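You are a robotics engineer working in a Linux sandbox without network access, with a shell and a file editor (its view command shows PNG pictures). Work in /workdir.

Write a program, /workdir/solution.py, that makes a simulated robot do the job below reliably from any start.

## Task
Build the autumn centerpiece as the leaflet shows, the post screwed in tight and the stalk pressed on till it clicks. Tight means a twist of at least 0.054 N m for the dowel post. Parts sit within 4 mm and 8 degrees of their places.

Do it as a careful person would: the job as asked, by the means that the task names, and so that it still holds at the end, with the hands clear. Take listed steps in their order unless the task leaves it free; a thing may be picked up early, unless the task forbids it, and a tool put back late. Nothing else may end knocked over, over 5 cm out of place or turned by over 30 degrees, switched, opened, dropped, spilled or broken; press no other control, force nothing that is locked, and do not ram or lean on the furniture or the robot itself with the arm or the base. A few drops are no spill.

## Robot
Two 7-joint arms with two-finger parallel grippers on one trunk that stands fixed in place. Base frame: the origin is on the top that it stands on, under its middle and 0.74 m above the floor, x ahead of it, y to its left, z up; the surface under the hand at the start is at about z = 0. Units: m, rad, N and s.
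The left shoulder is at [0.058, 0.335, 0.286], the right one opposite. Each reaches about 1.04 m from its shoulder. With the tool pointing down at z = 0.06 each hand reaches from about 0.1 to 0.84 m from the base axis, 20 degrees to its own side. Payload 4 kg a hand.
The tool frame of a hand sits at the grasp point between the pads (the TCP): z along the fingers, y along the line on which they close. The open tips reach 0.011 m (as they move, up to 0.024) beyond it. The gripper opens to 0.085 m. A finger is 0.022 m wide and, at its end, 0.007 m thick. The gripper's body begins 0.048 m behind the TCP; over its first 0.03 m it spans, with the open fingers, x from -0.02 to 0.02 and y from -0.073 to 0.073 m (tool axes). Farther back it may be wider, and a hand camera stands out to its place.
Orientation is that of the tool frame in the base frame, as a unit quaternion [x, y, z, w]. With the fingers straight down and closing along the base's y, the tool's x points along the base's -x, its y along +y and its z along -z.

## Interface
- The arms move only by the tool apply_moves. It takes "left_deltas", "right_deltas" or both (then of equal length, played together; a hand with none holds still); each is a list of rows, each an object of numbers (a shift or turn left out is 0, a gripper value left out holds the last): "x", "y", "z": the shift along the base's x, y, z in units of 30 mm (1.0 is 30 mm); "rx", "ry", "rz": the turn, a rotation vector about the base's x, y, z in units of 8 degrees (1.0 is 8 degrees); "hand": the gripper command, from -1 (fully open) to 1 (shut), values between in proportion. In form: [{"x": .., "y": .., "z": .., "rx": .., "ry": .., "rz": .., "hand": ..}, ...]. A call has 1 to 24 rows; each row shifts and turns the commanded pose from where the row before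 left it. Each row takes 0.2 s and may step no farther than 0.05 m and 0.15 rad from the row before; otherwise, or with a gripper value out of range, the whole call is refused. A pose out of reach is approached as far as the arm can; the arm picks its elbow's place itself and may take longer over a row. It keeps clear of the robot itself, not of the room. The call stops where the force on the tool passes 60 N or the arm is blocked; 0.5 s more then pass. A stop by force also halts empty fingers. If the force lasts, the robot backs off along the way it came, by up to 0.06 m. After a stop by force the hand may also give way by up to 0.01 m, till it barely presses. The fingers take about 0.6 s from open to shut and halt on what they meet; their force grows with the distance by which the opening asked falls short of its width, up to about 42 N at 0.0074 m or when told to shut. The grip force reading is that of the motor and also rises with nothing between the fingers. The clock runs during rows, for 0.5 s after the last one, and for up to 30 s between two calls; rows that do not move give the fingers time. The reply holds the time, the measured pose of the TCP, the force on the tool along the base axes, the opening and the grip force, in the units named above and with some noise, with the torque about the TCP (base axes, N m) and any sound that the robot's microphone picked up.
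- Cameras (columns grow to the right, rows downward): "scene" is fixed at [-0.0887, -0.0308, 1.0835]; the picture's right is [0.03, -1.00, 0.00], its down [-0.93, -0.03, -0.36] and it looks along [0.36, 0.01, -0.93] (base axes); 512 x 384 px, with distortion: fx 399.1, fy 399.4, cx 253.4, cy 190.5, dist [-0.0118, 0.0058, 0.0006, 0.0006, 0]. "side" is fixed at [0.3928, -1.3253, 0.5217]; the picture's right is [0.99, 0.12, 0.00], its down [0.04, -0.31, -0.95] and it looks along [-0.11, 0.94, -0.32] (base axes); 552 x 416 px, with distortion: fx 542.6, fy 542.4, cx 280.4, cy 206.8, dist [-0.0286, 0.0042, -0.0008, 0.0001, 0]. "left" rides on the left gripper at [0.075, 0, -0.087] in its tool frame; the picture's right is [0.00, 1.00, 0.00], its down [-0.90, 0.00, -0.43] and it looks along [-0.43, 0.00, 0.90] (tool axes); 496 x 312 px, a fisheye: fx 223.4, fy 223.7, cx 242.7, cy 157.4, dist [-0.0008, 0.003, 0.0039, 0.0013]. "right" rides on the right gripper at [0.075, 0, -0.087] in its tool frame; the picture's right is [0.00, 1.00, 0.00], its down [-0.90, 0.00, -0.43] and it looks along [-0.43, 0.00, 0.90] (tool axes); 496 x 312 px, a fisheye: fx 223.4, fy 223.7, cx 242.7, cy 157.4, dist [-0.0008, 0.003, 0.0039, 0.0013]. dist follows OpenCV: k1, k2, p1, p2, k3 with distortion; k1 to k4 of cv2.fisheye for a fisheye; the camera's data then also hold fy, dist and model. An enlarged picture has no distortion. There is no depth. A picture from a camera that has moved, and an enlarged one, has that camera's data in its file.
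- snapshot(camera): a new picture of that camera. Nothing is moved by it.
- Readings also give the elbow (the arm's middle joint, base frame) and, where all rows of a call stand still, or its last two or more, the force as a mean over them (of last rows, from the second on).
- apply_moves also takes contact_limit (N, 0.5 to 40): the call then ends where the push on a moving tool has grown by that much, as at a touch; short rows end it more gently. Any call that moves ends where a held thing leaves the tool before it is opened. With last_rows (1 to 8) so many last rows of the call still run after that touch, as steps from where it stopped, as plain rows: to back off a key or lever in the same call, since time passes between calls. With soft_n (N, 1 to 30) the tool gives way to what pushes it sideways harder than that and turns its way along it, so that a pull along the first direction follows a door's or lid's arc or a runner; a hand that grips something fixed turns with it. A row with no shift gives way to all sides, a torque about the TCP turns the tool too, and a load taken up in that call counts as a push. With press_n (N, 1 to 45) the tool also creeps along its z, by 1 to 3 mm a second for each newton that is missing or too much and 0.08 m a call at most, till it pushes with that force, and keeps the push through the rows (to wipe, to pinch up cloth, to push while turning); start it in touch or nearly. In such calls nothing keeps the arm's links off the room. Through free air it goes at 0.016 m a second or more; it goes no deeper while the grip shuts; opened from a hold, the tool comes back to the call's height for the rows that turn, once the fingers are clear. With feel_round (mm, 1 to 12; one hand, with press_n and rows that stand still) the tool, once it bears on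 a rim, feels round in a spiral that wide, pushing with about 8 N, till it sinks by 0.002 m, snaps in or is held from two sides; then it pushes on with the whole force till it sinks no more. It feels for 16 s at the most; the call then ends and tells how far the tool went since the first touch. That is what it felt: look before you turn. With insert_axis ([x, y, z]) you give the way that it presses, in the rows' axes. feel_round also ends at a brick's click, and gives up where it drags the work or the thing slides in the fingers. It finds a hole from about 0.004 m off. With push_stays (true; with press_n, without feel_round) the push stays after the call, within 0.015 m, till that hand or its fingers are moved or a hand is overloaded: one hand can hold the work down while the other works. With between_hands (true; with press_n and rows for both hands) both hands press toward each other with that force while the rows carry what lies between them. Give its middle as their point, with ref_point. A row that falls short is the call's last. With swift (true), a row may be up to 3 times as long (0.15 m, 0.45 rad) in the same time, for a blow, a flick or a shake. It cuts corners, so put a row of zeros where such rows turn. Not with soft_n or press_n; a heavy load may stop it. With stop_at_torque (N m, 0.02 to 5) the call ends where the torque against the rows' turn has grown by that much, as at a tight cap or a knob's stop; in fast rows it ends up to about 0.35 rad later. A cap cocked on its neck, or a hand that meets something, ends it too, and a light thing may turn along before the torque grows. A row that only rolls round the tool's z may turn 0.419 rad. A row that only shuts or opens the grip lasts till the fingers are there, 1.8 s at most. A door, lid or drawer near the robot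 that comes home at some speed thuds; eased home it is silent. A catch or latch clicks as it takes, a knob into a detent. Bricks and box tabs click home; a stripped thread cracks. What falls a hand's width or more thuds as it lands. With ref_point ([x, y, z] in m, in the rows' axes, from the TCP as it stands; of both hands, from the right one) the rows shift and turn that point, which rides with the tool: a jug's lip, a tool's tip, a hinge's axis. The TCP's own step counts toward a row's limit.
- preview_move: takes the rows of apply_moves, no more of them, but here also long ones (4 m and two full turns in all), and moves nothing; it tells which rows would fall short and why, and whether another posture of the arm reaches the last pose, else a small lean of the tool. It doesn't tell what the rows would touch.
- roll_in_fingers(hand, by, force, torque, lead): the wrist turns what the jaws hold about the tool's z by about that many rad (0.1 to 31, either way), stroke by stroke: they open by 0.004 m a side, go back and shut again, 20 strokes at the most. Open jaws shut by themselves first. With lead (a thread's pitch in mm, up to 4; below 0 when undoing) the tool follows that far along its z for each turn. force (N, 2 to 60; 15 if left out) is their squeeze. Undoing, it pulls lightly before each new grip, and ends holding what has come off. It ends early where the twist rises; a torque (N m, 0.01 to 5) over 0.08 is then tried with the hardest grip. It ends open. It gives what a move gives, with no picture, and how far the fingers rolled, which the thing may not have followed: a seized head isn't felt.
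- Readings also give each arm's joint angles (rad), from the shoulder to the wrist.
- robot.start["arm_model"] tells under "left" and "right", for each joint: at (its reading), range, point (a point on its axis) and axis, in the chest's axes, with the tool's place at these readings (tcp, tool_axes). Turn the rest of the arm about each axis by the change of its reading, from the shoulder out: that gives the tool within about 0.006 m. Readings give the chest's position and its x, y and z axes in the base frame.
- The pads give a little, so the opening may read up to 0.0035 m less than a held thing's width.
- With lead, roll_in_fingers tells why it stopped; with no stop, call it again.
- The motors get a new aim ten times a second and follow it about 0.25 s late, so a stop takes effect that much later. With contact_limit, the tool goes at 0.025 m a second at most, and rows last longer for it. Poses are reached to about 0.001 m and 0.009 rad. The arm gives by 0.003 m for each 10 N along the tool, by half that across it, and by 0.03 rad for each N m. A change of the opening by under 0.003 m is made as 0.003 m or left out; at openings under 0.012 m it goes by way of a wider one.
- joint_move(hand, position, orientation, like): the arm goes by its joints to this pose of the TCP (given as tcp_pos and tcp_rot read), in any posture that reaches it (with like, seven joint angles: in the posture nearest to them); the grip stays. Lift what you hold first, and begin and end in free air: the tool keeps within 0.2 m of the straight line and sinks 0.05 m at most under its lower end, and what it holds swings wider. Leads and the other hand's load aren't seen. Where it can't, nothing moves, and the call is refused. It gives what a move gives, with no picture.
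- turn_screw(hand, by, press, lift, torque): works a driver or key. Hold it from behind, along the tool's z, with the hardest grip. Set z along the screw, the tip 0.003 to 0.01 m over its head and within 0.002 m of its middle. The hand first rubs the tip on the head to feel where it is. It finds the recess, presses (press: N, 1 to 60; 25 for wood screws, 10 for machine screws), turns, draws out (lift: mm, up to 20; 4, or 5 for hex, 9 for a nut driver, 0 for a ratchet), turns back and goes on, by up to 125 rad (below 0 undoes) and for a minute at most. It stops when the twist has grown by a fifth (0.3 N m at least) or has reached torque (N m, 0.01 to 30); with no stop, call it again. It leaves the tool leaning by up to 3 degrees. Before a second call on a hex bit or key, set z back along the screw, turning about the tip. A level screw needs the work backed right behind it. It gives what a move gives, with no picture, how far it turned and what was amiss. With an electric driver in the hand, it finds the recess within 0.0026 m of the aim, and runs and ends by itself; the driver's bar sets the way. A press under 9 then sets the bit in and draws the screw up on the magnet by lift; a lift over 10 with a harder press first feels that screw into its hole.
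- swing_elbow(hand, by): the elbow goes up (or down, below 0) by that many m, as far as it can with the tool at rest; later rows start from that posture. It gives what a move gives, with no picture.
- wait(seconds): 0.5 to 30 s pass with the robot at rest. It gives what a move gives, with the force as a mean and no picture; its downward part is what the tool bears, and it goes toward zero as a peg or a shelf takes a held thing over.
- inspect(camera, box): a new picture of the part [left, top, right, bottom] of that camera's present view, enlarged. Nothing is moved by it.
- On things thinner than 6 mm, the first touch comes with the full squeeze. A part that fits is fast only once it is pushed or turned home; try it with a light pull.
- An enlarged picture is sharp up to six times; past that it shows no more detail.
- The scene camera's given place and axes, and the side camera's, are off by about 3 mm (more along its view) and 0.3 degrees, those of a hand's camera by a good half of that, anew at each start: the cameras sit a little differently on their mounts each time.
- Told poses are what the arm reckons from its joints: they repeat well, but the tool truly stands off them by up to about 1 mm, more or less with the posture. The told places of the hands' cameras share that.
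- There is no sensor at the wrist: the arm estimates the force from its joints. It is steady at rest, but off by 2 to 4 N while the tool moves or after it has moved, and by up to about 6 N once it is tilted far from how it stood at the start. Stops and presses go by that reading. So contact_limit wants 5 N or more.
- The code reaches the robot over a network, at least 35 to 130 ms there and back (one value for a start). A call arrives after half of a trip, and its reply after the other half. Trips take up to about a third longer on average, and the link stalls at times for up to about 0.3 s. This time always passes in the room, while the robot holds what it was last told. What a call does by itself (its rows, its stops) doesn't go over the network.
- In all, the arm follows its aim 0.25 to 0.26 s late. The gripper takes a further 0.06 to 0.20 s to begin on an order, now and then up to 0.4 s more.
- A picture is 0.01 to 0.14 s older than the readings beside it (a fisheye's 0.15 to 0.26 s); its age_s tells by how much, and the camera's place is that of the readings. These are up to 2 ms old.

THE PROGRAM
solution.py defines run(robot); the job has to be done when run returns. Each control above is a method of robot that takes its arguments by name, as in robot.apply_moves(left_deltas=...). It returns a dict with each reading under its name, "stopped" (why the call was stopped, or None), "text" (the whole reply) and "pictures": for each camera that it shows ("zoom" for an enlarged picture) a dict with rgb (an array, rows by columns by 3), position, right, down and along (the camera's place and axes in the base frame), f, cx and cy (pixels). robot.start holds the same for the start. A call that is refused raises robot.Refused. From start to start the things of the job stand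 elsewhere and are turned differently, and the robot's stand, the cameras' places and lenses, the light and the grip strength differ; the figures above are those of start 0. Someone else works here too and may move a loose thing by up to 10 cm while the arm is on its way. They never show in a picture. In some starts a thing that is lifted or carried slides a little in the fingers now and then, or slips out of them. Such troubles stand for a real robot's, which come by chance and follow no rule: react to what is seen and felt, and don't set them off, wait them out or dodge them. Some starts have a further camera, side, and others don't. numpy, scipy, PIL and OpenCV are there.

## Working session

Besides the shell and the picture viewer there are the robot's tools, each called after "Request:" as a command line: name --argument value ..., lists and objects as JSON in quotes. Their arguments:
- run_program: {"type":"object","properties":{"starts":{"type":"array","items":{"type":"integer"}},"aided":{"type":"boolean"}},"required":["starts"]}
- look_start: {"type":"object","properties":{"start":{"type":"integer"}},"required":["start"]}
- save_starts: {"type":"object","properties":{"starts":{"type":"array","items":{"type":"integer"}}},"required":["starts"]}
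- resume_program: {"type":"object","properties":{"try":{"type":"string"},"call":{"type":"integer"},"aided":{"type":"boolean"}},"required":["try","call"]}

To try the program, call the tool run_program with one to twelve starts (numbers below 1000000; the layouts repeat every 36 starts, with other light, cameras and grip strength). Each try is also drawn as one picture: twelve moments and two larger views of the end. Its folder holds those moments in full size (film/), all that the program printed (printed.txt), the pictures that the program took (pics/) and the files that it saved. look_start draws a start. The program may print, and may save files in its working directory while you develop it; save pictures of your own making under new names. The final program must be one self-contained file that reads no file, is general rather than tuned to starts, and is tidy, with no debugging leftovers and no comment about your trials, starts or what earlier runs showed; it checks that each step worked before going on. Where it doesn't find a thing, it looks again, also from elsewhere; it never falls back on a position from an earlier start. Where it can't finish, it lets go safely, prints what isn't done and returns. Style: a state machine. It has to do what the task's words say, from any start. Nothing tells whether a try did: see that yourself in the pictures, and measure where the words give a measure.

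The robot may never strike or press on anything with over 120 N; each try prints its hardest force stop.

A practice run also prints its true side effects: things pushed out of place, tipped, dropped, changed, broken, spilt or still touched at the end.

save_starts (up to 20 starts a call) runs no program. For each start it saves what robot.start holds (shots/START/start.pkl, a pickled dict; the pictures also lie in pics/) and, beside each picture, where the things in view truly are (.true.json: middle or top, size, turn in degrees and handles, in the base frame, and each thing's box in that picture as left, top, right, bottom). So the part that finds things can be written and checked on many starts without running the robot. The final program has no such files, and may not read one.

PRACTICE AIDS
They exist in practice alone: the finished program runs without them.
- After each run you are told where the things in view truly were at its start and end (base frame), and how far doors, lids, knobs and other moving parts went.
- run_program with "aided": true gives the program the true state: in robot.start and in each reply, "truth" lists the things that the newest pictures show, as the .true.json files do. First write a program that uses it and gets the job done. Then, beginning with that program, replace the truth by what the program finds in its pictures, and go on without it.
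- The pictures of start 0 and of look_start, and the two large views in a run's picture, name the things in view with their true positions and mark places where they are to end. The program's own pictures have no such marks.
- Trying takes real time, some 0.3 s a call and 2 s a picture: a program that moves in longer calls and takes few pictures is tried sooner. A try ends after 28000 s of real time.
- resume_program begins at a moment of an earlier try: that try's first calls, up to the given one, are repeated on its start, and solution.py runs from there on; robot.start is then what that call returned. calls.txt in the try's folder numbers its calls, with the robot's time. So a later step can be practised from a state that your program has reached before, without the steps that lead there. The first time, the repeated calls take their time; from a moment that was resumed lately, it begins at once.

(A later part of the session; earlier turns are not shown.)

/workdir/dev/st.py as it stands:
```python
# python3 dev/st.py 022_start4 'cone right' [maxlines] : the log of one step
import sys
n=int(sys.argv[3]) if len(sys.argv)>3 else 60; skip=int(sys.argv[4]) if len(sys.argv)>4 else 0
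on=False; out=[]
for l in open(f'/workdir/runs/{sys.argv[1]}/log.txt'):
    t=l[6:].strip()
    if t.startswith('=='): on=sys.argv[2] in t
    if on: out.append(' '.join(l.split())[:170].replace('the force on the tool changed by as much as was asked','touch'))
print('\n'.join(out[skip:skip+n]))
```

```bash
cd /workdir; cat src/e_arm.py
```

```text
# ---------------------------------------------------------------- the arms

OPEN = 0.085
TOUCH, PUSH = 8, 13      # N: what ends a move that should be free, and one that seats a part
UPPER_ARM, FOREARM, WRIST = 0.4208, 0.3144, 0.3095


def camera_pose(data):
    axes = np.array([data['right'], data['down'], data['along']]).T
    return Pose(data['position'], Rotation.from_matrix(axes).as_matrix())


def rows_between(start, poses):
    rows = []
    for pose in poses:
        step = np.r_[(pose.p - start.p) / 0.03, rotvec(pose.axes @ start.axes.T) / (8 * DEG)]
        rows.append(dict(zip(('x', 'y', 'z', 'rx', 'ry', 'rz'), map(float, step))))
        start = pose
    return rows


def straight(start, end, step=0.045):
    count = max(np.linalg.norm(end.p - start.p) / step,
                np.linalg.norm(rotvec(end.axes @ start.axes.T)) / 0.14, 1)
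    count = int(np.ceil(count))
    return [start.toward(end, (i + 1) / count) for i in range(count)]


def off_mast(points):
    """Level distance from the mast that carries the scene camera."""
    return np.hypot(points[..., 0] - 0.014 + 0.25 * points[..., 2], points[..., 1])


class Posture:
    """An arm with its elbow up, at one pose or many.

    Its values: the wrist's azimuth, elevation and distance from the shoulder, and the wrist's roll, bend and twist.
    """

    def __init__(self, arm, values):
        self.arm, self.values = arm, values
        self.azimuth, self.elevation, self.distance, self.roll, self.bend, self.twist = values.T

    @classmethod
    def of(cls, arm, places, axes):
        x, y, z = (places - WRIST * axes[..., 2] - arm.shoulder).T
        wrist = [np.arctan2(y, x), np.arctan2(z, np.hypot(x, y)), np.sqrt(x * x + y * y + z * z)]
        hand = cls(arm, np.array(2 * wrist).T).forearm().swapaxes(-1, -2) @ axes
        turn = np.arctan2(hand[..., 2, 1], -hand[..., 2, 0])
        return cls(arm, np.array(wrist + [np.arctan2(hand[..., 1, 2], hand[..., 0, 2]),
                                          np.arccos(np.clip(hand[..., 2, 2], -1, 1)), wrap(np.pi + arm.sign * turn)]).T)

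    def angle_of(self, link, other):
        """Between a link of the arm and the line from the shoulder to the wrist."""
        return np.arccos(np.clip((link ** 2 + self.distance ** 2 - other ** 2) / (2 * link * self.distance), -1, 1))

    def forearm(self):
        pitch = np.pi / 2 - self.elevation + self.angle_of(FOREARM, UPPER_ARM)
        return Rotation.from_euler('ZY', np.array([self.azimuth, pitch]).T).as_matrix()

    def point(self, distance, elevation):
        direction = heading(self.azimuth).T * np.cos(elevation) + np.multiply.outer(UP, np.sin(elevation))
        return self.arm.shoulder + (distance * direction).T

    def elbow(self):
        return self.point(UPPER_ARM, self.elevation + self.angle_of(UPPER_ARM, FOREARM))

    def tool(self):
        hand = np.array([self.roll, self.bend, self.arm.sign * (self.twist - np.pi)]).T
        axes = self.forearm() @ Rotation.from_euler('ZYZ', hand).as_matrix()
        return self.point(self.distance, self.elevation) + WRIST * axes[..., 2], axes

    def joints(self):
        upper, lower = self.angle_of(UPPER_ARM, FOREARM), self.angle_of(FOREARM, UPPER_ARM)
        return np.array([-self.arm.sign * self.azimuth, np.pi / 2 - self.elevation - upper, 0.0, upper + lower,
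                         self.arm.sign * self.roll, self.bend, self.twist])

    def margin(self, room):
        """How far it is from a joint's limit, the shelf, the camera's mast and the idle arm; 1 is at ease."""
        elbow, wrist, (place, axes) = self.elbow(), self.point(self.distance, self.elevation), self.tool()
        limb = np.concatenate([np.linspace(place - 0.045 * axes[..., 2], wrist, 5), [(2 * wrist + elbow) / 3]])
        gaps = [off_mast(limb).min(0) - 0.082, off_mast(elbow) - 0.115]
        gaps += [np.linalg.norm((limb - pole)[..., :2], axis=-1).min(0) - 0.12
                 for pole in (self.arm.other.shoulder, room.parking(self.arm.other).p)]
        outermost = np.maximum(elbow[..., 1], wrist[..., 1])
        return np.min([(self.distance - 0.262) / 0.04, (0.715 - self.distance) / 0.04,
                       (self.distance * np.cos(self.elevation) - 0.1) / 0.05, (2.6 - abs(self.azimuth)) / 0.2,
                       (2.4 - abs(self.roll)) / 0.4, (1.98 - self.bend) / 0.15, (self.bend - 0.25) / 0.2,
                       (2.87 - abs(self.twist)) / 0.25, (room.shelf_y - 0.04 - outermost) / 0.04,
                       np.min(gaps, 0) / 0.04], axis=0)

    def strain(self, room):
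        """A cost that grows toward those limits, and is infinite beyond them."""
        margin = self.margin(room)
        return np.where(margin > 0, np.exp(-2 * np.maximum(margin, 0)), np.inf)


class Arm:
    """One arm: its readings, the pose last asked of it, and what it holds."""

    def __init__(self, robot, side):
        self.robot, self.side = robot, side
        self.sign = 1 if side == 'left' else -1
        self.shoulder = np.array([0.059, 0.335 * self.sign, 0.286])
        self.other = None
        self.load = None             # the held part, with its pose in the tool frame
        self.cast = 0.0              # of its camera's colours
        self.clicks = 0
        self.blocked = False         # whether it has failed to follow a route
        self.read(robot.start)
        self.aim = self.pose
        self.lens = robot.start['pictures'][side]
        self.mount = self.pose.inverse() @ camera_pose(self.lens)

    def read(self, reply):
        def reading(name):
            return np.array(reply[f'{self.side}_{name}'], float)
        self.pose = Pose(reading('tcp_pos'), Rotation.from_quat(reading('tcp_rot')).as_matrix())
        self.joints, self.elbow, self.force = reading('joint angles'), reading('elbow'), reading('wrist_force')
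        self.width = float(reading('grip_width'))

    def call(self, control, **arguments):
        """Runs a control. After a stop, or a control that moves by itself, the aim is where the tool is."""
        reply = getattr(self.robot, control)(**arguments)
        self.read(reply)
        self.other.read(reply)
        self.clicks += any(line.startswith('heard') and ('snap' in line or 'click' in line)
                           for line in reply['text'].splitlines())
        if reply['stopped'] or control != 'apply_moves':
            self.aim = self.pose
        return reply

    def play(self, poses, opening=None, **options):
        """Runs through the poses, one a row. Returns the last reply."""
        rows = rows_between(self.aim, poses)
        if opening is not None:
            rows[0]['hand'] = float(np.clip(1 - 2 * opening / OPEN, -1, 1))
        for first in range(0, len(rows), 24):
            self.aim = poses[min(first + 24, len(poses)) - 1]
            reply = self.call('apply_moves', **{f'{self.side}_deltas': rows[first:first + 24]}, **options)
            if reply['stopped']:
                break
        return reply

    def slide(self, target, step=0.045, **options):
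        return self.play(straight(self.aim, target, step) + [target], **options)

    def set_fingers(self, opening):
        row = {'hand': float(np.clip(1 - 2 * opening / OPEN, -1, 1))}
        return self.call('apply_moves', **{f'{self.side}_deltas': [row]})

    def picture(self, box, focus):
        data = self.robot.inspect(camera=self.side, box=[int(edge) for edge in box])['pictures']['zoom']
        tool = Pose(self.pose.p, camera_pose(data).axes @ self.mount.axes.T)
        return Picture(data, tool @ self.mount, tool, self.width, focus, self.load and self.held(), self.cast)

    def pixels(self, points):
        """Where points of the tool frame show in the fisheye picture."""
        seen = self.mount.into(points)
        angle = np.arctan2(np.linalg.norm(seen[..., :2], axis=-1, keepdims=True), seen[..., 2:])
        return [self.lens['cx'], self.lens['cy']] + self.lens['f'] * angle * unit(seen[..., :2])

    def would_see(self, pose, points):
        """Whether the camera sees the points past the fingers and their load, with the tool at a pose."""
        points, eye = pose.into(points), self.mount.p
        pixels = self.pixels(points)
        within = ((pixels > 15) & (pixels < np.array(self.lens['rgb'].shape[1::-1]) - 15)).all(-1)
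        return within & ~behind_fingers(eye, points, self.width) & ~self.load.covers(eye, points)

    def look(self, point, reach):
        """An enlarged picture of what lies within reach of a point."""
        point_in_hand = self.pose.into(point)
        half = np.clip(self.lens['f'] * np.arctan(reach / np.linalg.norm(point_in_hand - self.mount.p)), 42, 150)
        middle = np.clip(self.pixels(point_in_hand), half, np.array(self.lens['rgb'].shape[1::-1]) - half)
        return self.picture(np.r_[middle - half, middle + half], point)

    def look_wide(self):
        """Two enlarged pictures of the table beyond the fingers."""
        camera = self.pose @ self.mount
        sight = camera.axes @ [0, -0.3, 1]
        focus = camera.p + sight * (0.03 - camera.p[2]) / sight[2]
        x, y = self.lens['cx'], self.lens['cy']
        return [self.picture([left, y - 147, left + 170, y + 23], focus) for left in (x - 155, x - 15)]

    def calibrate(self):
        """Finds where the camera truly sits from where it sees the finger pads."""
        pictures = []
        for opening in (0.03, 0.06):
            self.set_fingers(opening)
            pictures.append(self.look(self.pose.out([0, 0, 0.003]), opening / 2 + 0.016))
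        found = fit(lambda now, picture: pad_edges(picture.tool.shifted(now.p), picture.opening), (), Pose([0, 0, 0]),
                    self.pose.p, freedom((1.8, 1.3, 2.2), axes=self.pose.axes), pictures, effort=3)
        if found.support > 0.6:
            self.mount = self.mount.shifted(-found.pose.p @ self.pose.axes)
        self.set_fingers(OPEN)

    def held(self):
        """The held part as it stands in the room."""
        return Part(self.load.kind, self.pose @ self.load.pose)

    def balls(self):
        hand = hand_balls(min(max(self.width, 0), OPEN))
        return hand if self.load is None else np.vstack([hand, part_balls(self.load)])

    def posture(self, places, axes):
        return Posture.of(self, places, axes)

    def route(self, start, end, room):
        """Straight up, across by the arm's joints and above everything, and straight down."""
        first, last = (self.posture(pose.p, pose.axes).values for pose in
                       (self.clear_of(room, start), self.clear_of(room, end)))
        if start is self.aim:
            first[5] = self.joints[6] + wrap(first[5] - self.joints[6])
        count = int(np.linalg.norm((last - first) / [0.07, 0.09, 0.035, 0.1, 0.1, 0.12])) + 2
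        places, axes = Posture(self, np.linspace(first, last, count)).tool()
        needed = places[:, 2] + room.rise(self.balls(), places, axes, 0.022)
        needed = ndimage.maximum_filter1d(needed, 5, mode='nearest')
        hill = np.minimum(np.maximum.accumulate(needed), np.maximum.accumulate(needed[::-1])[::-1])
        places[:, 2] = np.maximum(places[:, 2], hill)
        across = [Pose(*pair) for pair in zip(places, axes)]
        stops = [start, across[0], *across, across[-1], end, end]
        return [pose for pair in zip(stops, stops[1:]) for pose in straight(*pair)]

    def reaches(self, room, *ends):
        """Whether the arm can go from where it is to these poses, one after the other."""
        poses = [pose for pair in zip((self.aim, *ends), ends) for pose in self.route(*pair, room)]
        posture = self.posture(np.array([pose.p for pose in poses]), np.array([pose.axes for pose in poses]))
        margin = posture.margin(room)
        if margin.min() < min(-0.3, margin[0] - 0.1):
            return False
        picks = sorted(set(np.linspace(len(poses) - 1, 0, 24).round().astype(int)))
        rows = rows_between(self.aim, [poses[i] for i in picks])
        try:
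            return 'fall short' not in self.robot.preview_move(**{f'{self.side}_deltas': rows})['text']
        except self.robot.Refused:
            return False

    def travel(self, end, room, opening=None):
        """Follows a route in short legs, and keeps the elbow up between them."""
        if np.linalg.norm(self.aim.p - self.pose.p) > 0.003:
            self.aim = self.pose
        poses = self.route(self.aim, end, room)
        for leg in np.array_split(poses, (len(poses) + 13) // 14):
            if np.linalg.norm(self.elbow - self.posture(self.pose.p, self.pose.axes).elbow()) > 0.055:
                self.call('swing_elbow', hand=self.side, by=0.2)
            self.expect_at(leg[-1], self.play([*leg, leg[-1]], opening))

    def tangled(self):
        """Whether the arm has got far from the posture that its routes count on."""
        return self.blocked or abs(self.joints - self.posture(self.pose.p, self.pose.axes).joints()).max() > 1.3

    def unwind(self, pose):
        """Goes to a high pose by the joints, out of whatever posture the arm has got into."""
        self.blocked = False
        self.slide(self.pose.raised(max(pose.p[2] - self.pose.p[2], 0)))
        self.call('joint_move', hand=self.side, position=pose.p.tolist(),
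                  orientation=Rotation.from_matrix(pose.axes).as_quat().tolist(),
                  like=self.posture(pose.p, pose.axes).joints().tolist())

    def go(self, end, step=0.02, **options):
        """A straight move that must get there."""
        self.expect_at(end, self.slide(end, step, **options))

    def dock(self, target, gap, tip=(0, 0, 0)):
        """Comes to a gap above the target. Returns the aim that makes up for the arm's miss at a point of the tool."""
        self.go(target.raised(gap), contact_limit=TOUCH)
        return target.shifted(target.raised(gap).out(tip) - self.pose.out(tip))

    def clear_of(self, room, pose, margin=0.015):
        """The pose, raised as far as needed for the hand and its load to be above everything."""
        return pose.raised(max(room.rise(self.balls(), pose.p[None], pose.axes[None], margin)[0], 0))

    def expect_at(self, pose, reply):
        if reply['stopped']:
            raise Trouble(f"the {self.side} arm was stopped on its way: {reply['stopped']}")
        off = np.linalg.norm(self.pose.p - pose.p) + 0.1 * np.linalg.norm(rotvec(self.pose.axes @ pose.axes.T))
        if off > 0.008:
            self.aim, self.blocked = self.pose, True
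            raise Trouble(f'the {self.side} arm fell short by {off:.3f} m')
```

```bash
cd /workdir; cat src/f_plan.py; cat dev/spy.py dev/drop.py
```

```text
# ---------------------------------------------------------------- choosing viewpoints and grips

STRIDE = 0.045          # to either side, between two looks at one thing
DRAG = 0.05             # how far a part is dragged out of a tight spot
ALL_TILTS = np.array([0, 20, -20, 45, -45, 60, -60, 75, -75, 90, -90, 105, -105, 120, -120, 135, -135]) * DEG


@dataclass(eq=False)
class Grip:
    price: float
    pose: Pose             # of the tool in the part's frame
    width: float           # between the pads
    span: float            # that the fingers have to pass
    point: np.ndarray      # of the part's axis, midway between the pads


@dataclass
class Option:
    """A pose of the tool that is free and within reach."""
    cost: float
    pose: Pose
    opening: float = OPEN
    drop: float = 0.0      # how far over its seat the part is let go
    grip: Grip = None


@dataclass
class Plan:
    cost: float
    pick: Option
    place: Option


def nearby(prisms, point, reach=0.35):
    return prisms[[beside(point, obstacle) < reach for obstacle in prisms]]


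def crowding(arm, room, balls, places, axes, prisms, gap=0.0005):
    """For each pose, a cost for narrow gaps and strained postures; infinite where the hand doesn't fit."""
    lifted = np.c_[places[:, :2], np.maximum(places[:, 2] + 0.04, np.minimum(places[:, 2] + 0.1, 0.26))]
    cost = arm.posture(places, axes).strain(room) + arm.posture(lifted, axes).strain(room)
    able = np.isfinite(cost)
    if able.any():
        gaps = clearances(*placed_balls(balls, places[able], axes[able]), prisms)
        cost[able] += np.where(gaps.min(1) < gap, np.inf, 3 * np.exp(-np.maximum(gaps, 0) / 0.004).sum(1))
    return cost


def options_of(costs, places, axes, **details):
    return [Option(costs[i], Pose(places[i], axes[i]), **details) for i in np.flatnonzero(np.isfinite(costs))]


def distinct(options, count):
    """The cheapest options that differ in their direction."""
    kept = []
    for option in sorted(options, key=lambda option: option.cost):
        if len(kept) < count and all(option.pose.axes[:, 1] @ other.pose.axes[:, 1] < 0.9 for other in kept):
            kept.append(option)
    return kept


def viewpoints(arm, room, point, distance, leans, stride=0.0, subject=None):
    """Tool poses from which the camera sees a point, also from a stride to either side, best first."""
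    yaws, options = np.arange(0, 360, 15) * DEG, []
    prisms, balls = nearby(room.obstacles(), point, 0.5), arm.balls()
    others = [part for part in room.loose + room.built
              if part is not subject and np.linalg.norm(part.middle - point) < 0.2]
    around = point + 0.018 * heading(np.arange(6) * 60 * DEG)
    for rank, lean in enumerate(leans):
        axes = tool_axes(yaws, lean - 15 * DEG)
        eyes = point - distance * (heading(yaws) * np.sin(lean) - UP * np.cos(lean))
        places = eyes - axes @ arm.mount.p
        costs = 0.7 * rank + 0.1 * abs(arm.posture(places, axes).twist - arm.joints[6])
        for step in {-stride, stride}:
            costs += crowding(arm, room, balls, places + step * axes[..., 1], axes, prisms, gap=0.02)
            for i in np.flatnonzero(np.isfinite(costs)):
                eye = eyes[i] + step * axes[i, :, 1]
                costs[i] += 5 * room.hidden(eye, point) + 4 * sum(part.covers(eye, around).mean() for part in others)
        options += options_of(costs, places, axes)
    return [option.pose for option in distinct(options, 6)]


def peeks(arm, room, pose, point, side):
    """Tool poses to one side of the given one from which a loaded hand sees round a point, best first."""
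    across = unit(pose.axes[:, 1] * [1, 1, 0])
    around = np.vstack([point + radius * heading(np.arange(8) * 45 * DEG) - depth * UP
                        for radius, depth in ((0.007, 0.0), (0.007, 0.012), (0.015, 0.0), (0.025, 0.0))])
    others = [part for part in room.built if np.linalg.norm((part.middle - point)[:2]) > 0.01]
    options = []
    for aside in (0.03, 0.045, 0.06):
        for ahead in (0.0, 0.025, -0.025, 0.05, -0.05, 0.075, -0.075):
            peek = arm.clear_of(room, pose.shifted(side * aside * across + ahead * np.cross(UP, across)))
            seen = arm.would_see(peek, around)
            for part in others:
                seen &= ~part.covers(peek.out(arm.mount.p), around)
            cost = 4 * np.linalg.norm(peek.p - pose.p) - 6 * min(aside, STRIDE) - 2 * seen.mean()
            options.append(Option(cost + 0.3 * arm.posture(peek.p, peek.axes).strain(room), peek))
    return [option.pose for option in sorted(options, key=lambda option: option.cost) if np.isfinite(option.cost)]


def turns_of(kind):
    """The turns about its axis that leave a part looking the same."""
    return spin(np.multiply.outer([0, np.pi] if kind.flat else np.arange(0, 360, 7.5) * DEG, UP))


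def grips_of(kind, awkward=False):
    """The grips on a kind, cheapest first. Awkward ones hold it at any tilt, off its middle or by its ends."""
    sides = (kind.width, kind.width if kind.flat else 2 * kind.radius, kind.grip_at * UP)
    holds = [(0.3 * rank, tool_axes(0.0, tilt), *sides) for rank, tilt in enumerate(kind.tilts)]
    if awkward:
        holds += [(5.0, tool_axes(0.0, tilt), *sides) for tilt in ALL_TILTS if tilt not in kind.tilts]
    if awkward and not kind.flat and kind.height < 0.045:
        ends = (kind.height, kind.height + 0.002, kind.height / 2 * UP)
        holds += [(5.0, spin([turn, 0, 0]), *ends) for turn in (np.pi / 2, -np.pi / 2)]
    grips = []
    for price, axes, width, span, point in holds:
        for depth in {kind.grip_depth, min(kind.grip_depth, 0.004), 0.0015, -0.002 if awkward else 0.0015}:
            for slide in (0.0, 0.006, -0.006, 0.011, -0.011) if awkward else (0.0,):
                place = point + axes @ [slide, 0, depth - fingertip(width)]
                cost = price + 3 * (1 - depth / kind.grip_depth) + 4 * (depth < 0) + 400 * abs(slide)
                grips.append(Grip(cost, Pose(place, axes), width, span, point))
    return sorted(grips, key=lambda grip: grip.price)


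def tool_poses(kind, pose, grip):
    """Places and axes of the tool for a grip on a part, all round it."""
    frames = pose.axes @ turns_of(kind)
    return pose.p + frames @ grip.pose.p, frames @ grip.pose.axes


def pick_options(arm, room, part, grips):
    """For each grip that can be had on a part, a few ways to take it."""
    prisms = nearby(room.obstacles(without=part), part.middle)
    for grip in grips:
        places, axes = tool_poses(part.kind, part.pose, grip)
        able = (abs(axes[:, 2, 1]) < 0.27) & (axes[:, 2, 2] < -0.5)
        places, axes, options = places[able], axes[able], []
        for spare, price in ((0.005, 1.5), (0.009, 0.5), (0.016, 0.0)):
            if len(places):
                opening = min(grip.span + spare, OPEN)
                balls = np.vstack([hand_balls(opening), hand_balls(grip.width, tips_only=True)])
                costs = crowding(arm, room, balls, places, axes, prisms) + grip.price + price + 4 * abs(axes[:, 2, 1])
                options += options_of(costs, places, axes, opening=opening, grip=grip)
                places, axes = places[np.isfinite(costs)], axes[np.isfinite(costs)]
        if options:
            yield distinct(options, 4)


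def place_options(arm, room, kind, grip, seat, without=None, gap=0.0005):
    """The ways to hold a part at a seat. Rings may be let go high up, and pegs once they are half in."""
    places, axes = tool_poses(kind, seat, grip)
    opening = min(grip.span + 0.008, OPEN)
    balls = np.vstack([hand_balls(grip.width), hand_balls(opening)])
    prisms = nearby(room.obstacles(without), seat.p)
    highest, price = (kind.enters / 2, 600) if kind.enters else (0.012, 150)
    options = []
    for drop in (0.0,) if kind in (POST, STALK) else np.arange(0, highest + 0.001, 0.004):
        costs = crowding(arm, room, balls, places + drop * UP, axes, prisms, gap) + price * drop
        options += options_of(costs, places + drop * UP, axes, opening=opening, drop=drop)
    return options


def plans(arm, room, part, seat, ways_to_pick):
    """Ways to take a part to a seat in one grip, best first."""
    found = []
    for picks in ways_to_pick:
        for place in distinct(place_options(arm, room, part.kind, picks[0].grip, seat, part), 4):
            for pick in picks:
                twists = [arm.posture(option.pose.p, option.pose.axes).twist for option in (pick, place)]
                found.append(Plan(pick.cost + place.cost + 0.03 * abs(twists[0] - twists[1]), pick, place))
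        if len(found) > 12 and min(plan.cost for plan in found) < picks[0].grip.price + 1:
            break
    return sorted(found, key=lambda plan: plan.cost)


def ways_out(arm, room, part, prisms):
    """(cost, way): the level directions in which a part can slide, and how cramped it would lie then."""
    body, walls = part_balls(part), prisms[prisms[:, -1] > room.floor(part.middle) + 0.003]
    for way in heading(np.arange(0, 360, 20) * DEG):
        gaps = clearances(body[:, :3] + np.linspace(0 * way, DRAG * way, 6)[:, None], body[:, 3], walls)
        if gaps.min() > min(gaps[0].min(), 0) - 0.002:
            distance = np.linalg.norm((part.middle + DRAG * way - arm.shoulder)[:2])
            yield 5 * np.exp(-gaps[-1] / 0.02).sum() + 40 * abs(distance - 0.38), way


def drags(arm, room, part):
    """(option, way): the fingers pinch a part anyhow and drag it that way, or push it there shut."""
    bulk, prisms = part.pose.out(part.kind.bulk), nearby(room.obstacles(without=part), part.middle)
    skin, ways = part.pose.out(part.kind.skin) - bulk, sorted(ways_out(arm, room, part, prisms), key=lambda way: way[0])
    low = np.r_[bulk[:2], room.floor(bulk) + max(0.3 * (bulk[2] - room.floor(bulk)), 0.0015)]
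    holds = []
    for yaw in np.arange(0, 360, 15) * DEG:
        across = np.cross(UP, heading(yaw))
        first, last = np.sort(skin @ across)[[0, -1]]
        if last - first + 0.01 < OPEN:
            holds.append((0, yaw, last - first + 0.01, low + (first + last) / 2 * across, ways[:4]))
    for cramped, way in ways:
        holds += [(8, np.arctan2(way[1], way[0]) + turn, 0.0, low + ((skin @ way).min() - 0.015) * way, [(cramped, way)])
                  for turn in np.arange(4) * np.pi / 2]
    tilts, asides = (grid.ravel() for grid in np.meshgrid(np.arange(-45, 60, 15) * DEG, (0, 0.007, -0.007)))
    for price, yaw, opening, point, onward in holds:
        axes, balls = np.array([tool_axes(yaw, tilt) for tilt in tilts]), hand_balls(opening)
        tips = axes @ hand_balls(max(opening - 0.012, 0), tips_only=True)[:, :3].T
        places = point + np.outer(asides, heading(yaw)) - np.c_[tips[:, :2].mean(2), tips[:, 2].min(1)]
        costs = crowding(arm, room, balls, places, axes, prisms) + price + 300 * abs(asides)
        for start in distinct(options_of(costs, places, axes, opening=opening), 1):
            for cramped, way in onward:
                stroke = start.pose.p + np.linspace(0 * way, DRAG * way, 5)
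                if np.isfinite(crowding(arm, room, balls, stroke, np.array([start.pose.axes] * 5), prisms)).all():
                    yield replace(start, cost=start.cost + cramped), way


def free_places(arm, room, without, count):
    """The roomiest places on the table or a tray within the arm's easy reach."""
    xs, ys = np.meshgrid(np.arange(0.14, 0.5, 0.02), np.arange(-0.5, 0.5, 0.02))
    points = np.c_[xs.ravel(), ys.ravel(), np.zeros(xs.size)]
    room_around = np.full(len(points), 0.1)
    for obstacle in room.obstacles(without)[1:]:
        side = beside(points, obstacle)
        room_around = np.minimum(room_around, 2 * abs(side) if obstacle[-1] <= TRAY.height else side)
    between = (points[:, 1] < room.trays['left'].p[1] + 0.1) & (points[:, 1] > room.trays['right'].p[1] - 0.1)
    distance = np.linalg.norm((points - arm.shoulder)[:, :2], axis=1)
    worth = np.where(between, room_around - 0.15 * abs(distance - 0.38), -1)
    places = []
    for point in points[np.argsort(-worth)]:
        if len(places) < count and all(np.linalg.norm(point[:2] - other[:2]) > 0.08 for other in places):
            places.append(point + room.floor(point) * UP)
    return places


def stopovers(arm, room, part, anyhow=False):
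    """Poses in which a part may be set down to be taken with a better grip; if need be, ones in which it tips over."""
    kind, places = part.kind, free_places(arm, room, part, 3)
    if kind.flat:
        risers = [riser for riser in room.risers()
                  if all(np.linalg.norm(other.middle - riser.p) > 0.06 for other in room.loose if other is not part)]
        return risers + [Pose(place + 0.012 * UP, spin(yaw * UP)) for place in places * anyhow for yaw in (0, np.pi / 2)]
    poses = [Pose(place) for place in places] if kind.profile[0, 1] > 0.007 else []
    for lean in [kind.rests[1]] * int(kind.rests[1] > 60 * DEG) + [40 * DEG, 135 * DEG] * anyhow:
        for place in places:
            for yaw in np.arange(0, 360, 60) * DEG:
                axes = spin(yaw * UP) @ spin([0, lean, 0])
                poses.append(Pose(place + kind.depth_under(lean) * UP - axes @ kind.bulk, axes))
    return poses
# practice-only recording: pictures, truth, fits, calls
import pickle,time,traceback,builtins
NAMES={'dowel post':POST,'large wooden leaf':LARGE_LEAF,'small wooden leaf':SMALL_LEAF,'orange wooden pumpkin':ORANGE,'lilac wooden pumpkin':LILAC,'cream wooden pumpkin':CREAM,'pegged pine cone':CONE,'candle holder':HOLDER,'red silk dahlia':RED,'yellow silk dahlia':YELLOW,'pink silk dahlia':PINK,'dinner candle':CANDLE,'centerpiece plank':PLANK}
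np.set_printoptions(precision=1,suppress=True,linewidth=220,floatmode='fixed')
class Spy: log=None; clock=0; B=None; state=''; n=0; truth=None; out=None; calls=0; t0=time.time(); depth=0
def log(*a):
    Spy.log=Spy.log or open('log.txt','w'); builtins.print('%5.0f'%Spy.clock,*a,file=Spy.log,flush=True)
def print(*a):
    log('!!!',*a); Spy.said+=1
    if a[0]=='SKIP': builtins.print(*a)
class TimeUp(Exception): pass
Spy.cap=3900
Spy.said=0; Spy.where=[]
def watch(T):
    B=Spy.B; busy=B.todo and Spy.state not in('choose','locate','search','survey','plan') and B.step.kind
    for t in T:
        kind=NAMES.get(t['name']); same=[w for w in Spy.where if w['name']==t['name']]; twins=2 if kind in(CONE,HOLDER,CANDLE) else 1
        d=[np.linalg.norm(np.subtract(w['centre'],t['centre'])) for w in same]
        if not same or (min(d)>0.03 and len(same)<twins): Spy.where.append(dict(t)); continue
        if kind is busy and (B.arm.load or Spy.state!='grasp'):
            if min(d)>0.003: min(same,key=lambda w:w.get('age',1e9) if twins>1 and 'age' in w and w['step']==B.step.name else 1e6+np.linalg.norm(np.subtract(w['centre'],B.part.middle))).update(t,age=0,step=B.step.name)
            continue
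        w=same[int(np.argmin(d))]
        if min(d)>0.006 or abs(w.get('tilt',0)-t.get('tilt',0))>10:
            if not any(p.kind is kind and np.linalg.norm(p.middle-t['centre'])<0.006 for p in B.room.built): log('    ~~ moved',t['name'],np.array(w['centre'])*1000,'->',np.array(t['centre'])*1000,'tilt',w.get('tilt'),t.get('tilt'),'yaw',w.get('yaw'),t.get('yaw'))
            w.update(t)
def keep(rec):
    Spy.out=Spy.out or open('rec.pkl','wb'); pickle.dump(rec,Spy.out); Spy.out.flush()
def pp(p): return (p.p,p.axes)
class Tap:
    def __init__(s,robot): s._r=robot; s.start=robot.start; s.Refused=robot.Refused
    def __getattr__(s,name):
        def f(**k):
            if time.time()-Spy.t0>Spy.cap: raise TimeUp()
            r=getattr(s._r,name)(**k); Spy.calls+=1; Spy.clock=r.get('clock',Spy.clock) or Spy.clock
            if r.get('truth') is not None and name=='inspect': Spy.truth=r['truth']; watch(Spy.truth)
            if name=='inspect': Spy.raw=r['pictures']['zoom']
            extra=[l for l in r['text'].split('\n') if l.strip() and not l.startswith(('clock','left_','right_','chest','stopped')) and not any(w in l for w in('joints allow','head pan','hardest press')) and name!='swing_elbow'] if name not in('inspect','preview_move') else []
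            if name=='preview_move' and 'fall short' in r['text']: log('    preview:',r['text'][:150].replace('\n',' '))
            elif name=='joint_move': log('    joint_move #%d'%Spy.calls,r['stopped'])
            elif r['stopped'] and name not in('preview_move','swing_elbow') or extra:
                a=Spy.B.arm.side; log('   ',name,'#%d'%Spy.calls,(r['stopped'] or '').split(';')[0].replace('the force on the tool changed by as much as was asked','touch')[:110],'|'.join(extra)[:160],'F',np.array(r[a+'_wrist_force']),'z %.1f'%(r[a+'_tcp_pos'][2]*1000))
            return r
        return f
_picture=Arm.picture
def picture(s,box,focus):
    P=_picture(s,box,focus); P.n=Spy.n; P.truth=Spy.truth; Spy.n+=1; B=Spy.B
    keep(dict(type='pic',n=P.n,state=Spy.state,step=B.step.name if B.todo else '',side=s.side,cast=s.cast,loose=[(p.kind.name,pp(p.pose)) for p in B.room.loose],png=cv2.imencode('.png',Spy.raw['rgb'])[1],pic={k:Spy.raw[k] for k in('f','cx','cy')},camera=pp(P.camera),tool=pp(P.tool),width=P.opening,focus=focus,truth=Spy.truth,load=P.load and (P.load.kind.name,pp(P.load.pose)),built=[(p.kind.name,pp(p.pose)) for p in B.room.built],plank=B.room.plank and pp(B.room.plank),trays={k:pp(t) for k,t in B.room.trays.items()},leaflet=B.room.leaflet and pp(B.room.leaflet)))
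    return P
Arm.picture=picture
def vs_truth(kind,pose,T):
    m=pose.out([0,0,0.054 if kind is CANDLE else kind.height/2]); c=[t for t in T or [] if NAMES.get(t['name']) is kind]
    if not c: return 'at %s tilt %.0f'%(m*1000,np.degrees(np.arccos(pose.axis[2])))
    t=min(c,key=lambda t:np.linalg.norm(m-t['centre']))
    return 'err %s tilt %.0f/%d'%((m-t['centre'])*1000,np.degrees(np.arccos(np.clip(pose.axis[2],-1,1))),t['tilt'])
_fit_part=fit_part; FITS=[]
def fit_part(kind,pose,motions,pictures,*a,**k):
    f=_fit_part(kind,pose,motions,pictures,*a,**k); FITS.append((kind,f,pictures)); return f
def note(tag,kind,pose):
    c=[x for x in FITS if x[0] is kind]; k,f,P=min(c[::-1],key=lambda x:np.linalg.norm(x[1].pose.p-pose.p))
    keep(dict(type='fit',tag=tag,kind=kind.name,pose=pp(f.pose),pics=[p.n for p in P],support=f.support,fill=f.fill,state=Spy.state))
    log('   ',tag,kind.name,'pics',[p.n for p in P],'%.2f(%.2f)+%.2f'%(f.support,f.weakest,f.fill),vs_truth(kind,f.pose,P[-1].truth)); FITS.clear()
def spy(name,after=None,is_state=True):
    old=getattr(Builder,name)
    def f(s,*a,**k):
        if is_state:
            Spy.state=name
            if name=='choose' and s.todo: log('==',s.step.name,'#%d'%Spy.calls,'real %.0f'%(time.time()-Spy.t0))
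            elif name in('search','resurvey','recover','set_down','leave','press','screw','drag'): log('  ',name,'#%d'%Spy.calls)
        before=s.arm.load and s.arm.load.pose
        try: r=old(s,*a,**k)
        except Trouble:
            if FITS and name in('grasp','see_load','see_guide','locate','check'): note('FAILED',FITS[-1][0],FITS[-1][1].pose)
            raise
        try: after and after(s,before)
        except Exception as e: log('    (hook failed)',name,repr(e))
        return r
    f.__name__=name; setattr(Builder,name,f)
def after_survey(s,_):
    for p in s.room.loose:
        c=[x for x in FITS if x[1].pose is p.pose][0]; log('    survey',p.kind.name,'%.2f'%c[1].score,vs_truth(p.kind,p.pose,[t for P in c[2] for t in P.truth or []]))
    log('    missing',[k.name for k in s.missing()],'cast',s.left.cast*100,s.right.cast*100); FITS.clear()
def after_load(s,before):
    now=s.arm.load.pose; note('load d%s %.1fdeg'%((now.p-before.p)*1000,np.degrees(np.arccos(min(1,now.axis@before.axis)))),s.arm.load.kind,s.arm.held().pose)
def after_guide(s,_): note('guide',s.step.guide,FITS[-1][1].pose)
def after_plan(s,_):
    g=s.part.pose.inverse()@s.pick.pose; log('    plan',s.arm.side,'stopover' if s.stopover else '','tilt %.0f'%np.degrees(np.arctan2(-g.axes[2,0],-g.axes[2,2])),'price %.1f w %.0f'%(s.pick.grip.price,s.pick.grip.width*1000),'cost %.1f+%.1f open %.0f drop %.0f'%(s.pick.cost,s.place.cost,s.pick.opening*1000,s.place.drop*1000),'#%d'%Spy.calls)
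def after_depth(s,_):
    if s.arm.load: log('    %s foot z %.1f'%(Spy.state,s.arm.held().pose.p[2]*1000),'F',s.arm.force,'w %.1f'%(s.arm.width*1000),'#%d'%Spy.calls)
for n in('drag','calibrate','done','resurvey','choose','search','grasp','carry','screw','press','release','set_down','leave','recover'): spy(n)
spy('survey',after_survey); spy('locate',lambda s,_:note('locate',s.part.kind,s.part.pose)); spy('plan',after_plan)
spy('insert',after_depth); spy('lower',after_depth); spy('check',lambda s,_:note('check',FITS[-1][0],FITS[-1][1].pose))
spy('see_load',after_load,False); spy('see_guide',after_guide,False)
TRIES=6
_finish=Builder.finish
def finish(s):
    if not s.todo or s.todo[0].kind is POST: return _finish(s)
    print('SKIP',s.step.name); s.todo.pop(0); s.troubles=0; s.last_seen=None; return s.choose
Builder.finish=finish
def run(robot):
    Spy.B=Builder(Tap(robot))
    try: Spy.B.run()
    except TimeUp: log('!!! time is up')
    except Exception: log(traceback.format_exc()); raise
    log('END',len(Spy.B.todo),'real %.0f'%(time.time()-Spy.t0))
# practice-only: drops parts in mid-carry
class Drop: chance=0.0; kinds=(); pending=False; rng=None; done=set(); only=None
_travel=Arm.travel
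def travel(s,end,room,opening=None):
    B=Spy.B
    if s.load is not None and Spy.state=='carry' and B.step.name not in Drop.done:
        Drop.done.add(B.step.name)
        Drop.rng=Drop.rng or np.random.default_rng(int(abs(room.plank.p[1])*1e7))
        if Drop.rng.random()<Drop.chance or s.load.kind in Drop.kinds:
            P=s.route(s.aim,end,room); k=max(2,int(Drop.rng.uniform(0.15,1)*len(P)))
            s.play(P[:k-1]); s.play(P[k-1:k+1],0.085); s.set_fingers(0); log('    DROPPED at',s.pose.p*1000)
            raise Trouble('dropped on purpose')
    return _travel(s,end,room,opening)
Arm.travel=travel
_init=Builder.__init__
def init(s,robot):
    _init(s,robot)
    if Drop.only: s.todo=[STEPS[i] for i in Drop.only]
Builder.__init__=init
```

```bash
cd /workdir; python3 dev/st.py 025_start43 'dahlia right' 90 | cut -c1-190
```

```text
1442 == pink dahlia at dahlia right #746 real 2483
1461 locate pink dahlia pics [182, 183] 1.26(1.26)+0.76 err [-1.0 -1.0 0.1] tilt 0/0
1461 plan right tilt 30 price 0.3 w 41 cost 0.4+0.1 open 52 drop 0 #758
1474 load d[ 0.0 -0.0 0.3] 0.1deg pink dahlia pics [186] 1.41(1.41)+0.35 err [-0.4 -0.4 -0.7] tilt 0/0
1484 apply_moves #770 heard: thud F [-1.2 -1.9 0.4] z 264.7
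1486 DROPPED at [274.1 101.0 265.0]
1486 !!! carry: dropped on purpose
1486 recover #771
1489 == pink dahlia at dahlia right #773 real 2523
1489 search #773
1493 ~~ moved pink silk dahlia [ 210.0 -322.0 66.0] -> [304.0 46.0 28.0] tilt 0 31 yaw 100.0 -104.0
1493 == pink dahlia at dahlia right #777 real 2528
1510 locate pink dahlia pics [188, 189] 1.31(1.21)+0.80 err [-0.1 -0.6 -0.4] tilt 31/31
1510 plan right tilt 40 price 0.9 w 41 cost 3.3+0.2 open 52 drop 0 #788
1530 load d[-0.4 0.9 0.4] 1.1deg pink dahlia pics [192] 1.43(1.43)+0.73 err [ 0.2 0.1 -0.0] tilt 31/31
1556 guide plank pics [193, 194] 1.17(1.13)+0.21 err [ 0.2 -0.6 -0.6] tilt 0/0
1556 load d[-0.2 -0.0 0.6] 0.4deg pink dahlia pics [195] 1.36(1.36)+0.55 err [ 0.9 -0.3 -0.4] tilt 1/0
1560 load d[-0.1 0.0 -0.0] 0.1deg pink dahlia pics [196] 1.36(1.36)+0.59 err [ 0.6 -0.2 -0.4] tilt 0/1
1560 guide plank pics [193, 194, 196] 1.23(1.17)+0.23 err [ 0.0 -0.7 -0.6] tilt 0/0
1566 apply_moves #818 stopped in row 14 (right hand): touch F [-1.8 -0.9 0.7] z 89.2
1566 load d[-3.8 -0.0 -0.6] 2.6deg pink dahlia pics [197] 1.44(1.44)+0.70 err [ 1.8 -0.1 2.0] tilt 3/0
1566 guide plank pics [193, 194, 197] 1.20(1.16)+0.23 err [ 0.0 -0.7 -0.5] tilt 0/0
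1570 apply_moves #822 stopped in row 6 (right hand): touch F [-1.2 -2.1 1.9] z 91.7
1570 load d[-0.9 -0.0 3.1] 3.0deg pink dahlia pics [198] 1.39(1.39)+0.62 err [ 3.2 -0.8 -0.0] tilt 3/3
1570 guide plank pics [193, 194, 198] 1.16(1.13)+0.22 err [-0.3 -0.9 -0.5] tilt 0/0
1576 apply_moves #826 stopped in row 10 (right hand): touch F [-1.4 -2.2 2.7] z 92.1
1576 load d[-0.3 -0.1 0.3] 0.8deg pink dahlia pics [199] 1.38(1.38)+0.55 err [ 3.0 -0.1 -0.1] tilt 1/6
1576 guide plank pics [193, 194, 199] 1.19(1.17)+0.23 err [-0.2 -0.7 -0.5] tilt 0/0
1578 !!! insert: the pink dahlia has turned in the fingers
1578 recover #828
1586 guide plank pics [200, 201] 1.20(1.07)+0.26 err [-0.2 -0.5 -0.2] tilt 0/0
1586 load d[0.7 0.0 0.3] 0.4deg pink dahlia pics [202] 1.34(1.34)+0.49 err [ 3.5 -0.7 -0.7] tilt 0/7
1591 load d[-0.7 -0.0 -0.1] 0.3deg pink dahlia pics [203] 1.37(1.37)+0.64 err [ 3.0 0.0 -0.6] tilt 0/6
1591 guide plank pics [200, 201, 203] 1.27(1.17)+0.25 err [-0.6 -0.6 -0.1] tilt 0/0
1596 apply_moves #844 stopped in row 13 (right hand): touch F [-1.8 -0.9 1.5] z 92.4
1596 load d[-0.4 -0.0 -0.1] 0.7deg pink dahlia pics [204] 1.39(1.39)+0.60 err [ 2.9 -0.0 0.2] tilt 0/7
1596 guide plank pics [200, 201, 204] 1.22(1.15)+0.25 err [-0.6 -0.7 0.0] tilt 0/0
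1601 apply_moves #848 stopped in row 8 (right hand): touch F [-1.1 -1.5 0.8] z 92.2
1601 load d[-0.6 -0.0 0.1] 1.2deg pink dahlia pics [205] 1.39(1.39)+0.60 err [ 3.1 -0.1 0.3] tilt 2/7
1601 guide plank pics [200, 201, 205] 1.21(1.15)+0.22 err [-0.6 -0.6 -0.0] tilt 0/0
1606 apply_moves #852 stopped in row 10 (right hand): touch F [-1.8 -2.6 2.2] z 92.3
1606 load d[ 0.3 -0.0 -0.3] 0.2deg pink dahlia pics [206] 1.41(1.41)+0.55 err [3.1 0.4 0.2] tilt 0/9
1606 guide plank pics [200, 201, 206] 1.23(1.15)+0.24 err [-0.5 -0.5 -0.1] tilt 0/0
1611 apply_moves #856 stopped in row 10 (right hand): touch F [-2.1 -2.1 2.4] z 92.6
1611 load d[-0.3 -0.0 0.4] 0.7deg pink dahlia pics [207] 1.41(1.41)+0.54 err [3.0 0.0 0.3] tilt 1/9
1611 guide plank pics [200, 201, 207] 1.23(1.15)+0.24 err [-0.4 -0.6 -0.0] tilt 0/0
1616 apply_moves #860 stopped in row 9 (right hand): touch F [-1.5 -2.2 1.2] z 92.4
1616 load d[ 0.4 -0.1 -0.6] 0.5deg pink dahlia pics [208] 1.40(1.40)+0.57 err [ 2.5 -0.6 0.3] tilt 0/9
1616 guide plank pics [200, 201, 208] 1.24(1.16)+0.24 err [-0.5 -0.6 0.0] tilt 0/0
1622 apply_moves #864 stopped in row 9 (right hand): touch F [-2.2 -2.2 0.9] z 92.4
1622 load d[ 0.2 0.0 -0.1] 0.2deg pink dahlia pics [209] 1.41(1.41)+0.53 err [ 1.3 -0.3 0.4] tilt 0/9
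1622 guide plank pics [200, 201, 209] 1.21(1.15)+0.25 err [-0.5 -0.7 -0.0] tilt 0/0
1627 apply_moves #868 stopped in row 9 (right hand): touch F [-3.5 -2.1 0.9] z 92.4
1627 load d[-0.6 -0.0 0.3] 0.7deg pink dahlia pics [210] 1.39(1.39)+0.57 err [ 2.4 -0.2 0.4] tilt 0/10
1627 guide plank pics [200, 201, 210] 1.24(1.16)+0.24 err [-0.5 -0.6 -0.1] tilt 0/0
1632 apply_moves #872 stopped in row 10 (right hand): touch F [-2.5 -1.5 0.5] z 92.4
1632 load d[ 1.1 0.0 -0.6] 1.2deg pink dahlia pics [211] 1.41(1.41)+0.54 err [ 2.0 -0.5 0.3] tilt 1/10
1632 guide plank pics [200, 201, 211] 1.23(1.15)+0.24 err [-0.5 -0.6 -0.0] tilt 0/0
1637 apply_moves #876 stopped in row 10 (right hand): touch F [-2.2 -1.1 1.4] z 92.4
1637 load d[-0.5 -0.0 0.2] 0.8deg pink dahlia pics [212] 1.41(1.41)+0.52 err [ 2.0 -0.7 0.4] tilt 0/9
1637 guide plank pics [200, 201, 212] 1.24(1.16)+0.25 err [-0.5 -0.7 -0.0] tilt 0/0
1642 apply_moves #880 stopped in row 9 (right hand): touch F [-2.4 -0.6 0.8] z 92.1
1642 load d[ 0.0 0.0 -0.3] 0.1deg pink dahlia pics [213] 1.40(1.40)+0.53 err [ 1.8 -0.3 0.3] tilt 0/10
1642 guide plank pics [200, 201, 213] 1.20(1.12)+0.24 err [-0.5 -0.5 -0.1] tilt 0/0
1647 apply_moves #884 stopped in row 9 (right hand): touch F [-1.5 -0.9 0.8] z 92.4
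1647 load d[ 1.2 0.0 -0.4] 1.4deg pink dahlia pics [214] 1.38(1.38)+0.51 err [1.5 0.1 0.4] tilt 1/10
1647 guide plank pics [200, 201, 214] 1.26(1.14)+0.24 err [-0.4 -0.4 -0.1] tilt 0/0
1653 apply_moves #888 stopped in row 9 (right hand): touch F [-2.1 -1.5 1.1] z 92.3
1653 load d[-0.5 -0.0 0.3] 0.6deg pink dahlia pics [215] 1.42(1.42)+0.54 err [ 1.3 -0.5 0.4] tilt 1/9
1653 guide plank pics [200, 201, 215] 1.23(1.17)+0.24 err [-0.5 -0.7 -0.1] tilt 0/0
1654 !!! insert: the pink dahlia does not go in
1654 recover #890
1662 guide plank pics [216, 217] 1.18(1.01)+0.31 err [-0.5 -0.4 0.0] tilt 0/0
1662 load d[-0.1 -0.0 0.5] 0.3deg pink dahlia pics [218] 1.33(1.33)+0.47 err [ 1.1 -0.6 -0.2] tilt 1/9
1667 load d[ 0.3 0.0 -0.5] 0.7deg pink dahlia pics [219] 1.34(1.34)+0.51 err [1.8 0.2 0.2] tilt 1/9
1667 guide plank pics [216, 217, 219] 1.25(1.13)+0.26 err [-0.8 -0.6 0.3] tilt 0/0
1672 apply_moves #906 stopped in row 12 (right hand): touch F [-1.8 -0.8 1.4] z 92.1
1672 load d[-0.6 -0.0 -0.2] 0.9deg pink dahlia pics [220] 1.41(1.41)+0.51 err [1.4 0.4 0.5] tilt 1/8
1672 guide plank pics [216, 217, 220] 1.19(1.12)+0.26 err [-1.0 -0.6 0.3] tilt 0/0
1676 apply_moves #910 stopped in row 7 (right hand): touch F [-3.0 -0.8 1.6] z 92.3
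1676 load d[-0.5 -0.0 0.3] 0.9deg pink dahlia pics [221] 1.39(1.39)+0.51 err [ 1.8 -0.3 0.6] tilt 1/10
1676 guide plank pics [216, 217, 221] 1.18(1.10)+0.25 err [-1.1 -0.7 0.4] tilt 0/0
1682 apply_moves #914 stopped in row 10 (right hand): touch F [-3.2 -1.3 1.8] z 92.2
1682 load d[-0.4 -0.0 -0.0] 0.7deg pink dahlia pics [222] 1.39(1.39)+0.52 err [ 1.7 -0.8 0.7] tilt 1/10
1682 guide plank pics [216, 217, 222] 1.19(1.13)+0.26 err [-1.0 -0.7 0.3] tilt 0/0
1686 apply_moves #918 stopped in row 9 (right hand): touch F [-2.9 -1.3 2.9] z 92.1
1686 load d[ 1.0 0.0 -0.7] 0.8deg pink dahlia pics [223] 1.39(1.39)+0.48 err [ 1.2 -0.0 0.6] tilt 1/12
1686 guide plank pics [216, 217, 223] 1.18(1.11)+0.25 err [-1.0 -0.7 0.2] tilt 0/0
1692 apply_moves #922 stopped in row 9 (right hand): touch F [-2.1 -0.9 2.4] z 92.3
1692 load d[ 0.9 -0.0 -0.3] 1.0deg pink dahlia pics [224] 1.40(1.40)+0.49 err [-0.2 -0.5 0.7] tilt 1/10
```

```bash
cd /workdir; cat dev/landings.py; python3 dev/landings.py 024 | tail -30; python3 dev/landings.py 025 | tail -30
```

```text
import sys,glob,re
D={}
for run in sys.argv[1].split(','):
  for f in sorted(glob.glob(f'/workdir/runs/{run}_start*/log.txt')):
    n=0; step=None
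    for l in open(f):
        t=l[6:].strip()
        if t.startswith('=='): step=t[3:].split(' at ')[0].split()[-1] if 'dahlia' in t else t[3:].split(' at ')[0]; n=0
        if t.startswith('guide'): n+=1
        if t.startswith('insert foot') or t.startswith('!!! insert'): D.setdefault(step,[]).append(n-2); n=0
for k,v in D.items(): print(k,''.join(str(min(x,9)) for x in v))
post 100100000001
large leaf 000000000000
orange pumpkin 000000000000
small leaf 000000000000000000
lilac pumpkin 000000000000
cream pumpkin 000000000000
stalk 00000000000
cone 0000100000000000010000
holder 000000000000000000000000000
dahlia 201311000240200001002002002021011003
candle 000000000000000000000000
post 000000000000
large leaf 000000000000
orange pumpkin 000000000000
small leaf 000000000000
lilac pumpkin 000000000000
cream pumpkin 000000000000
stalk 0000000000000
cone 000000000000000001020000
holder 000000000010000000000000
dahlia 010001201002203000029009000000399999228000
candle 000000000000000000000000000
```

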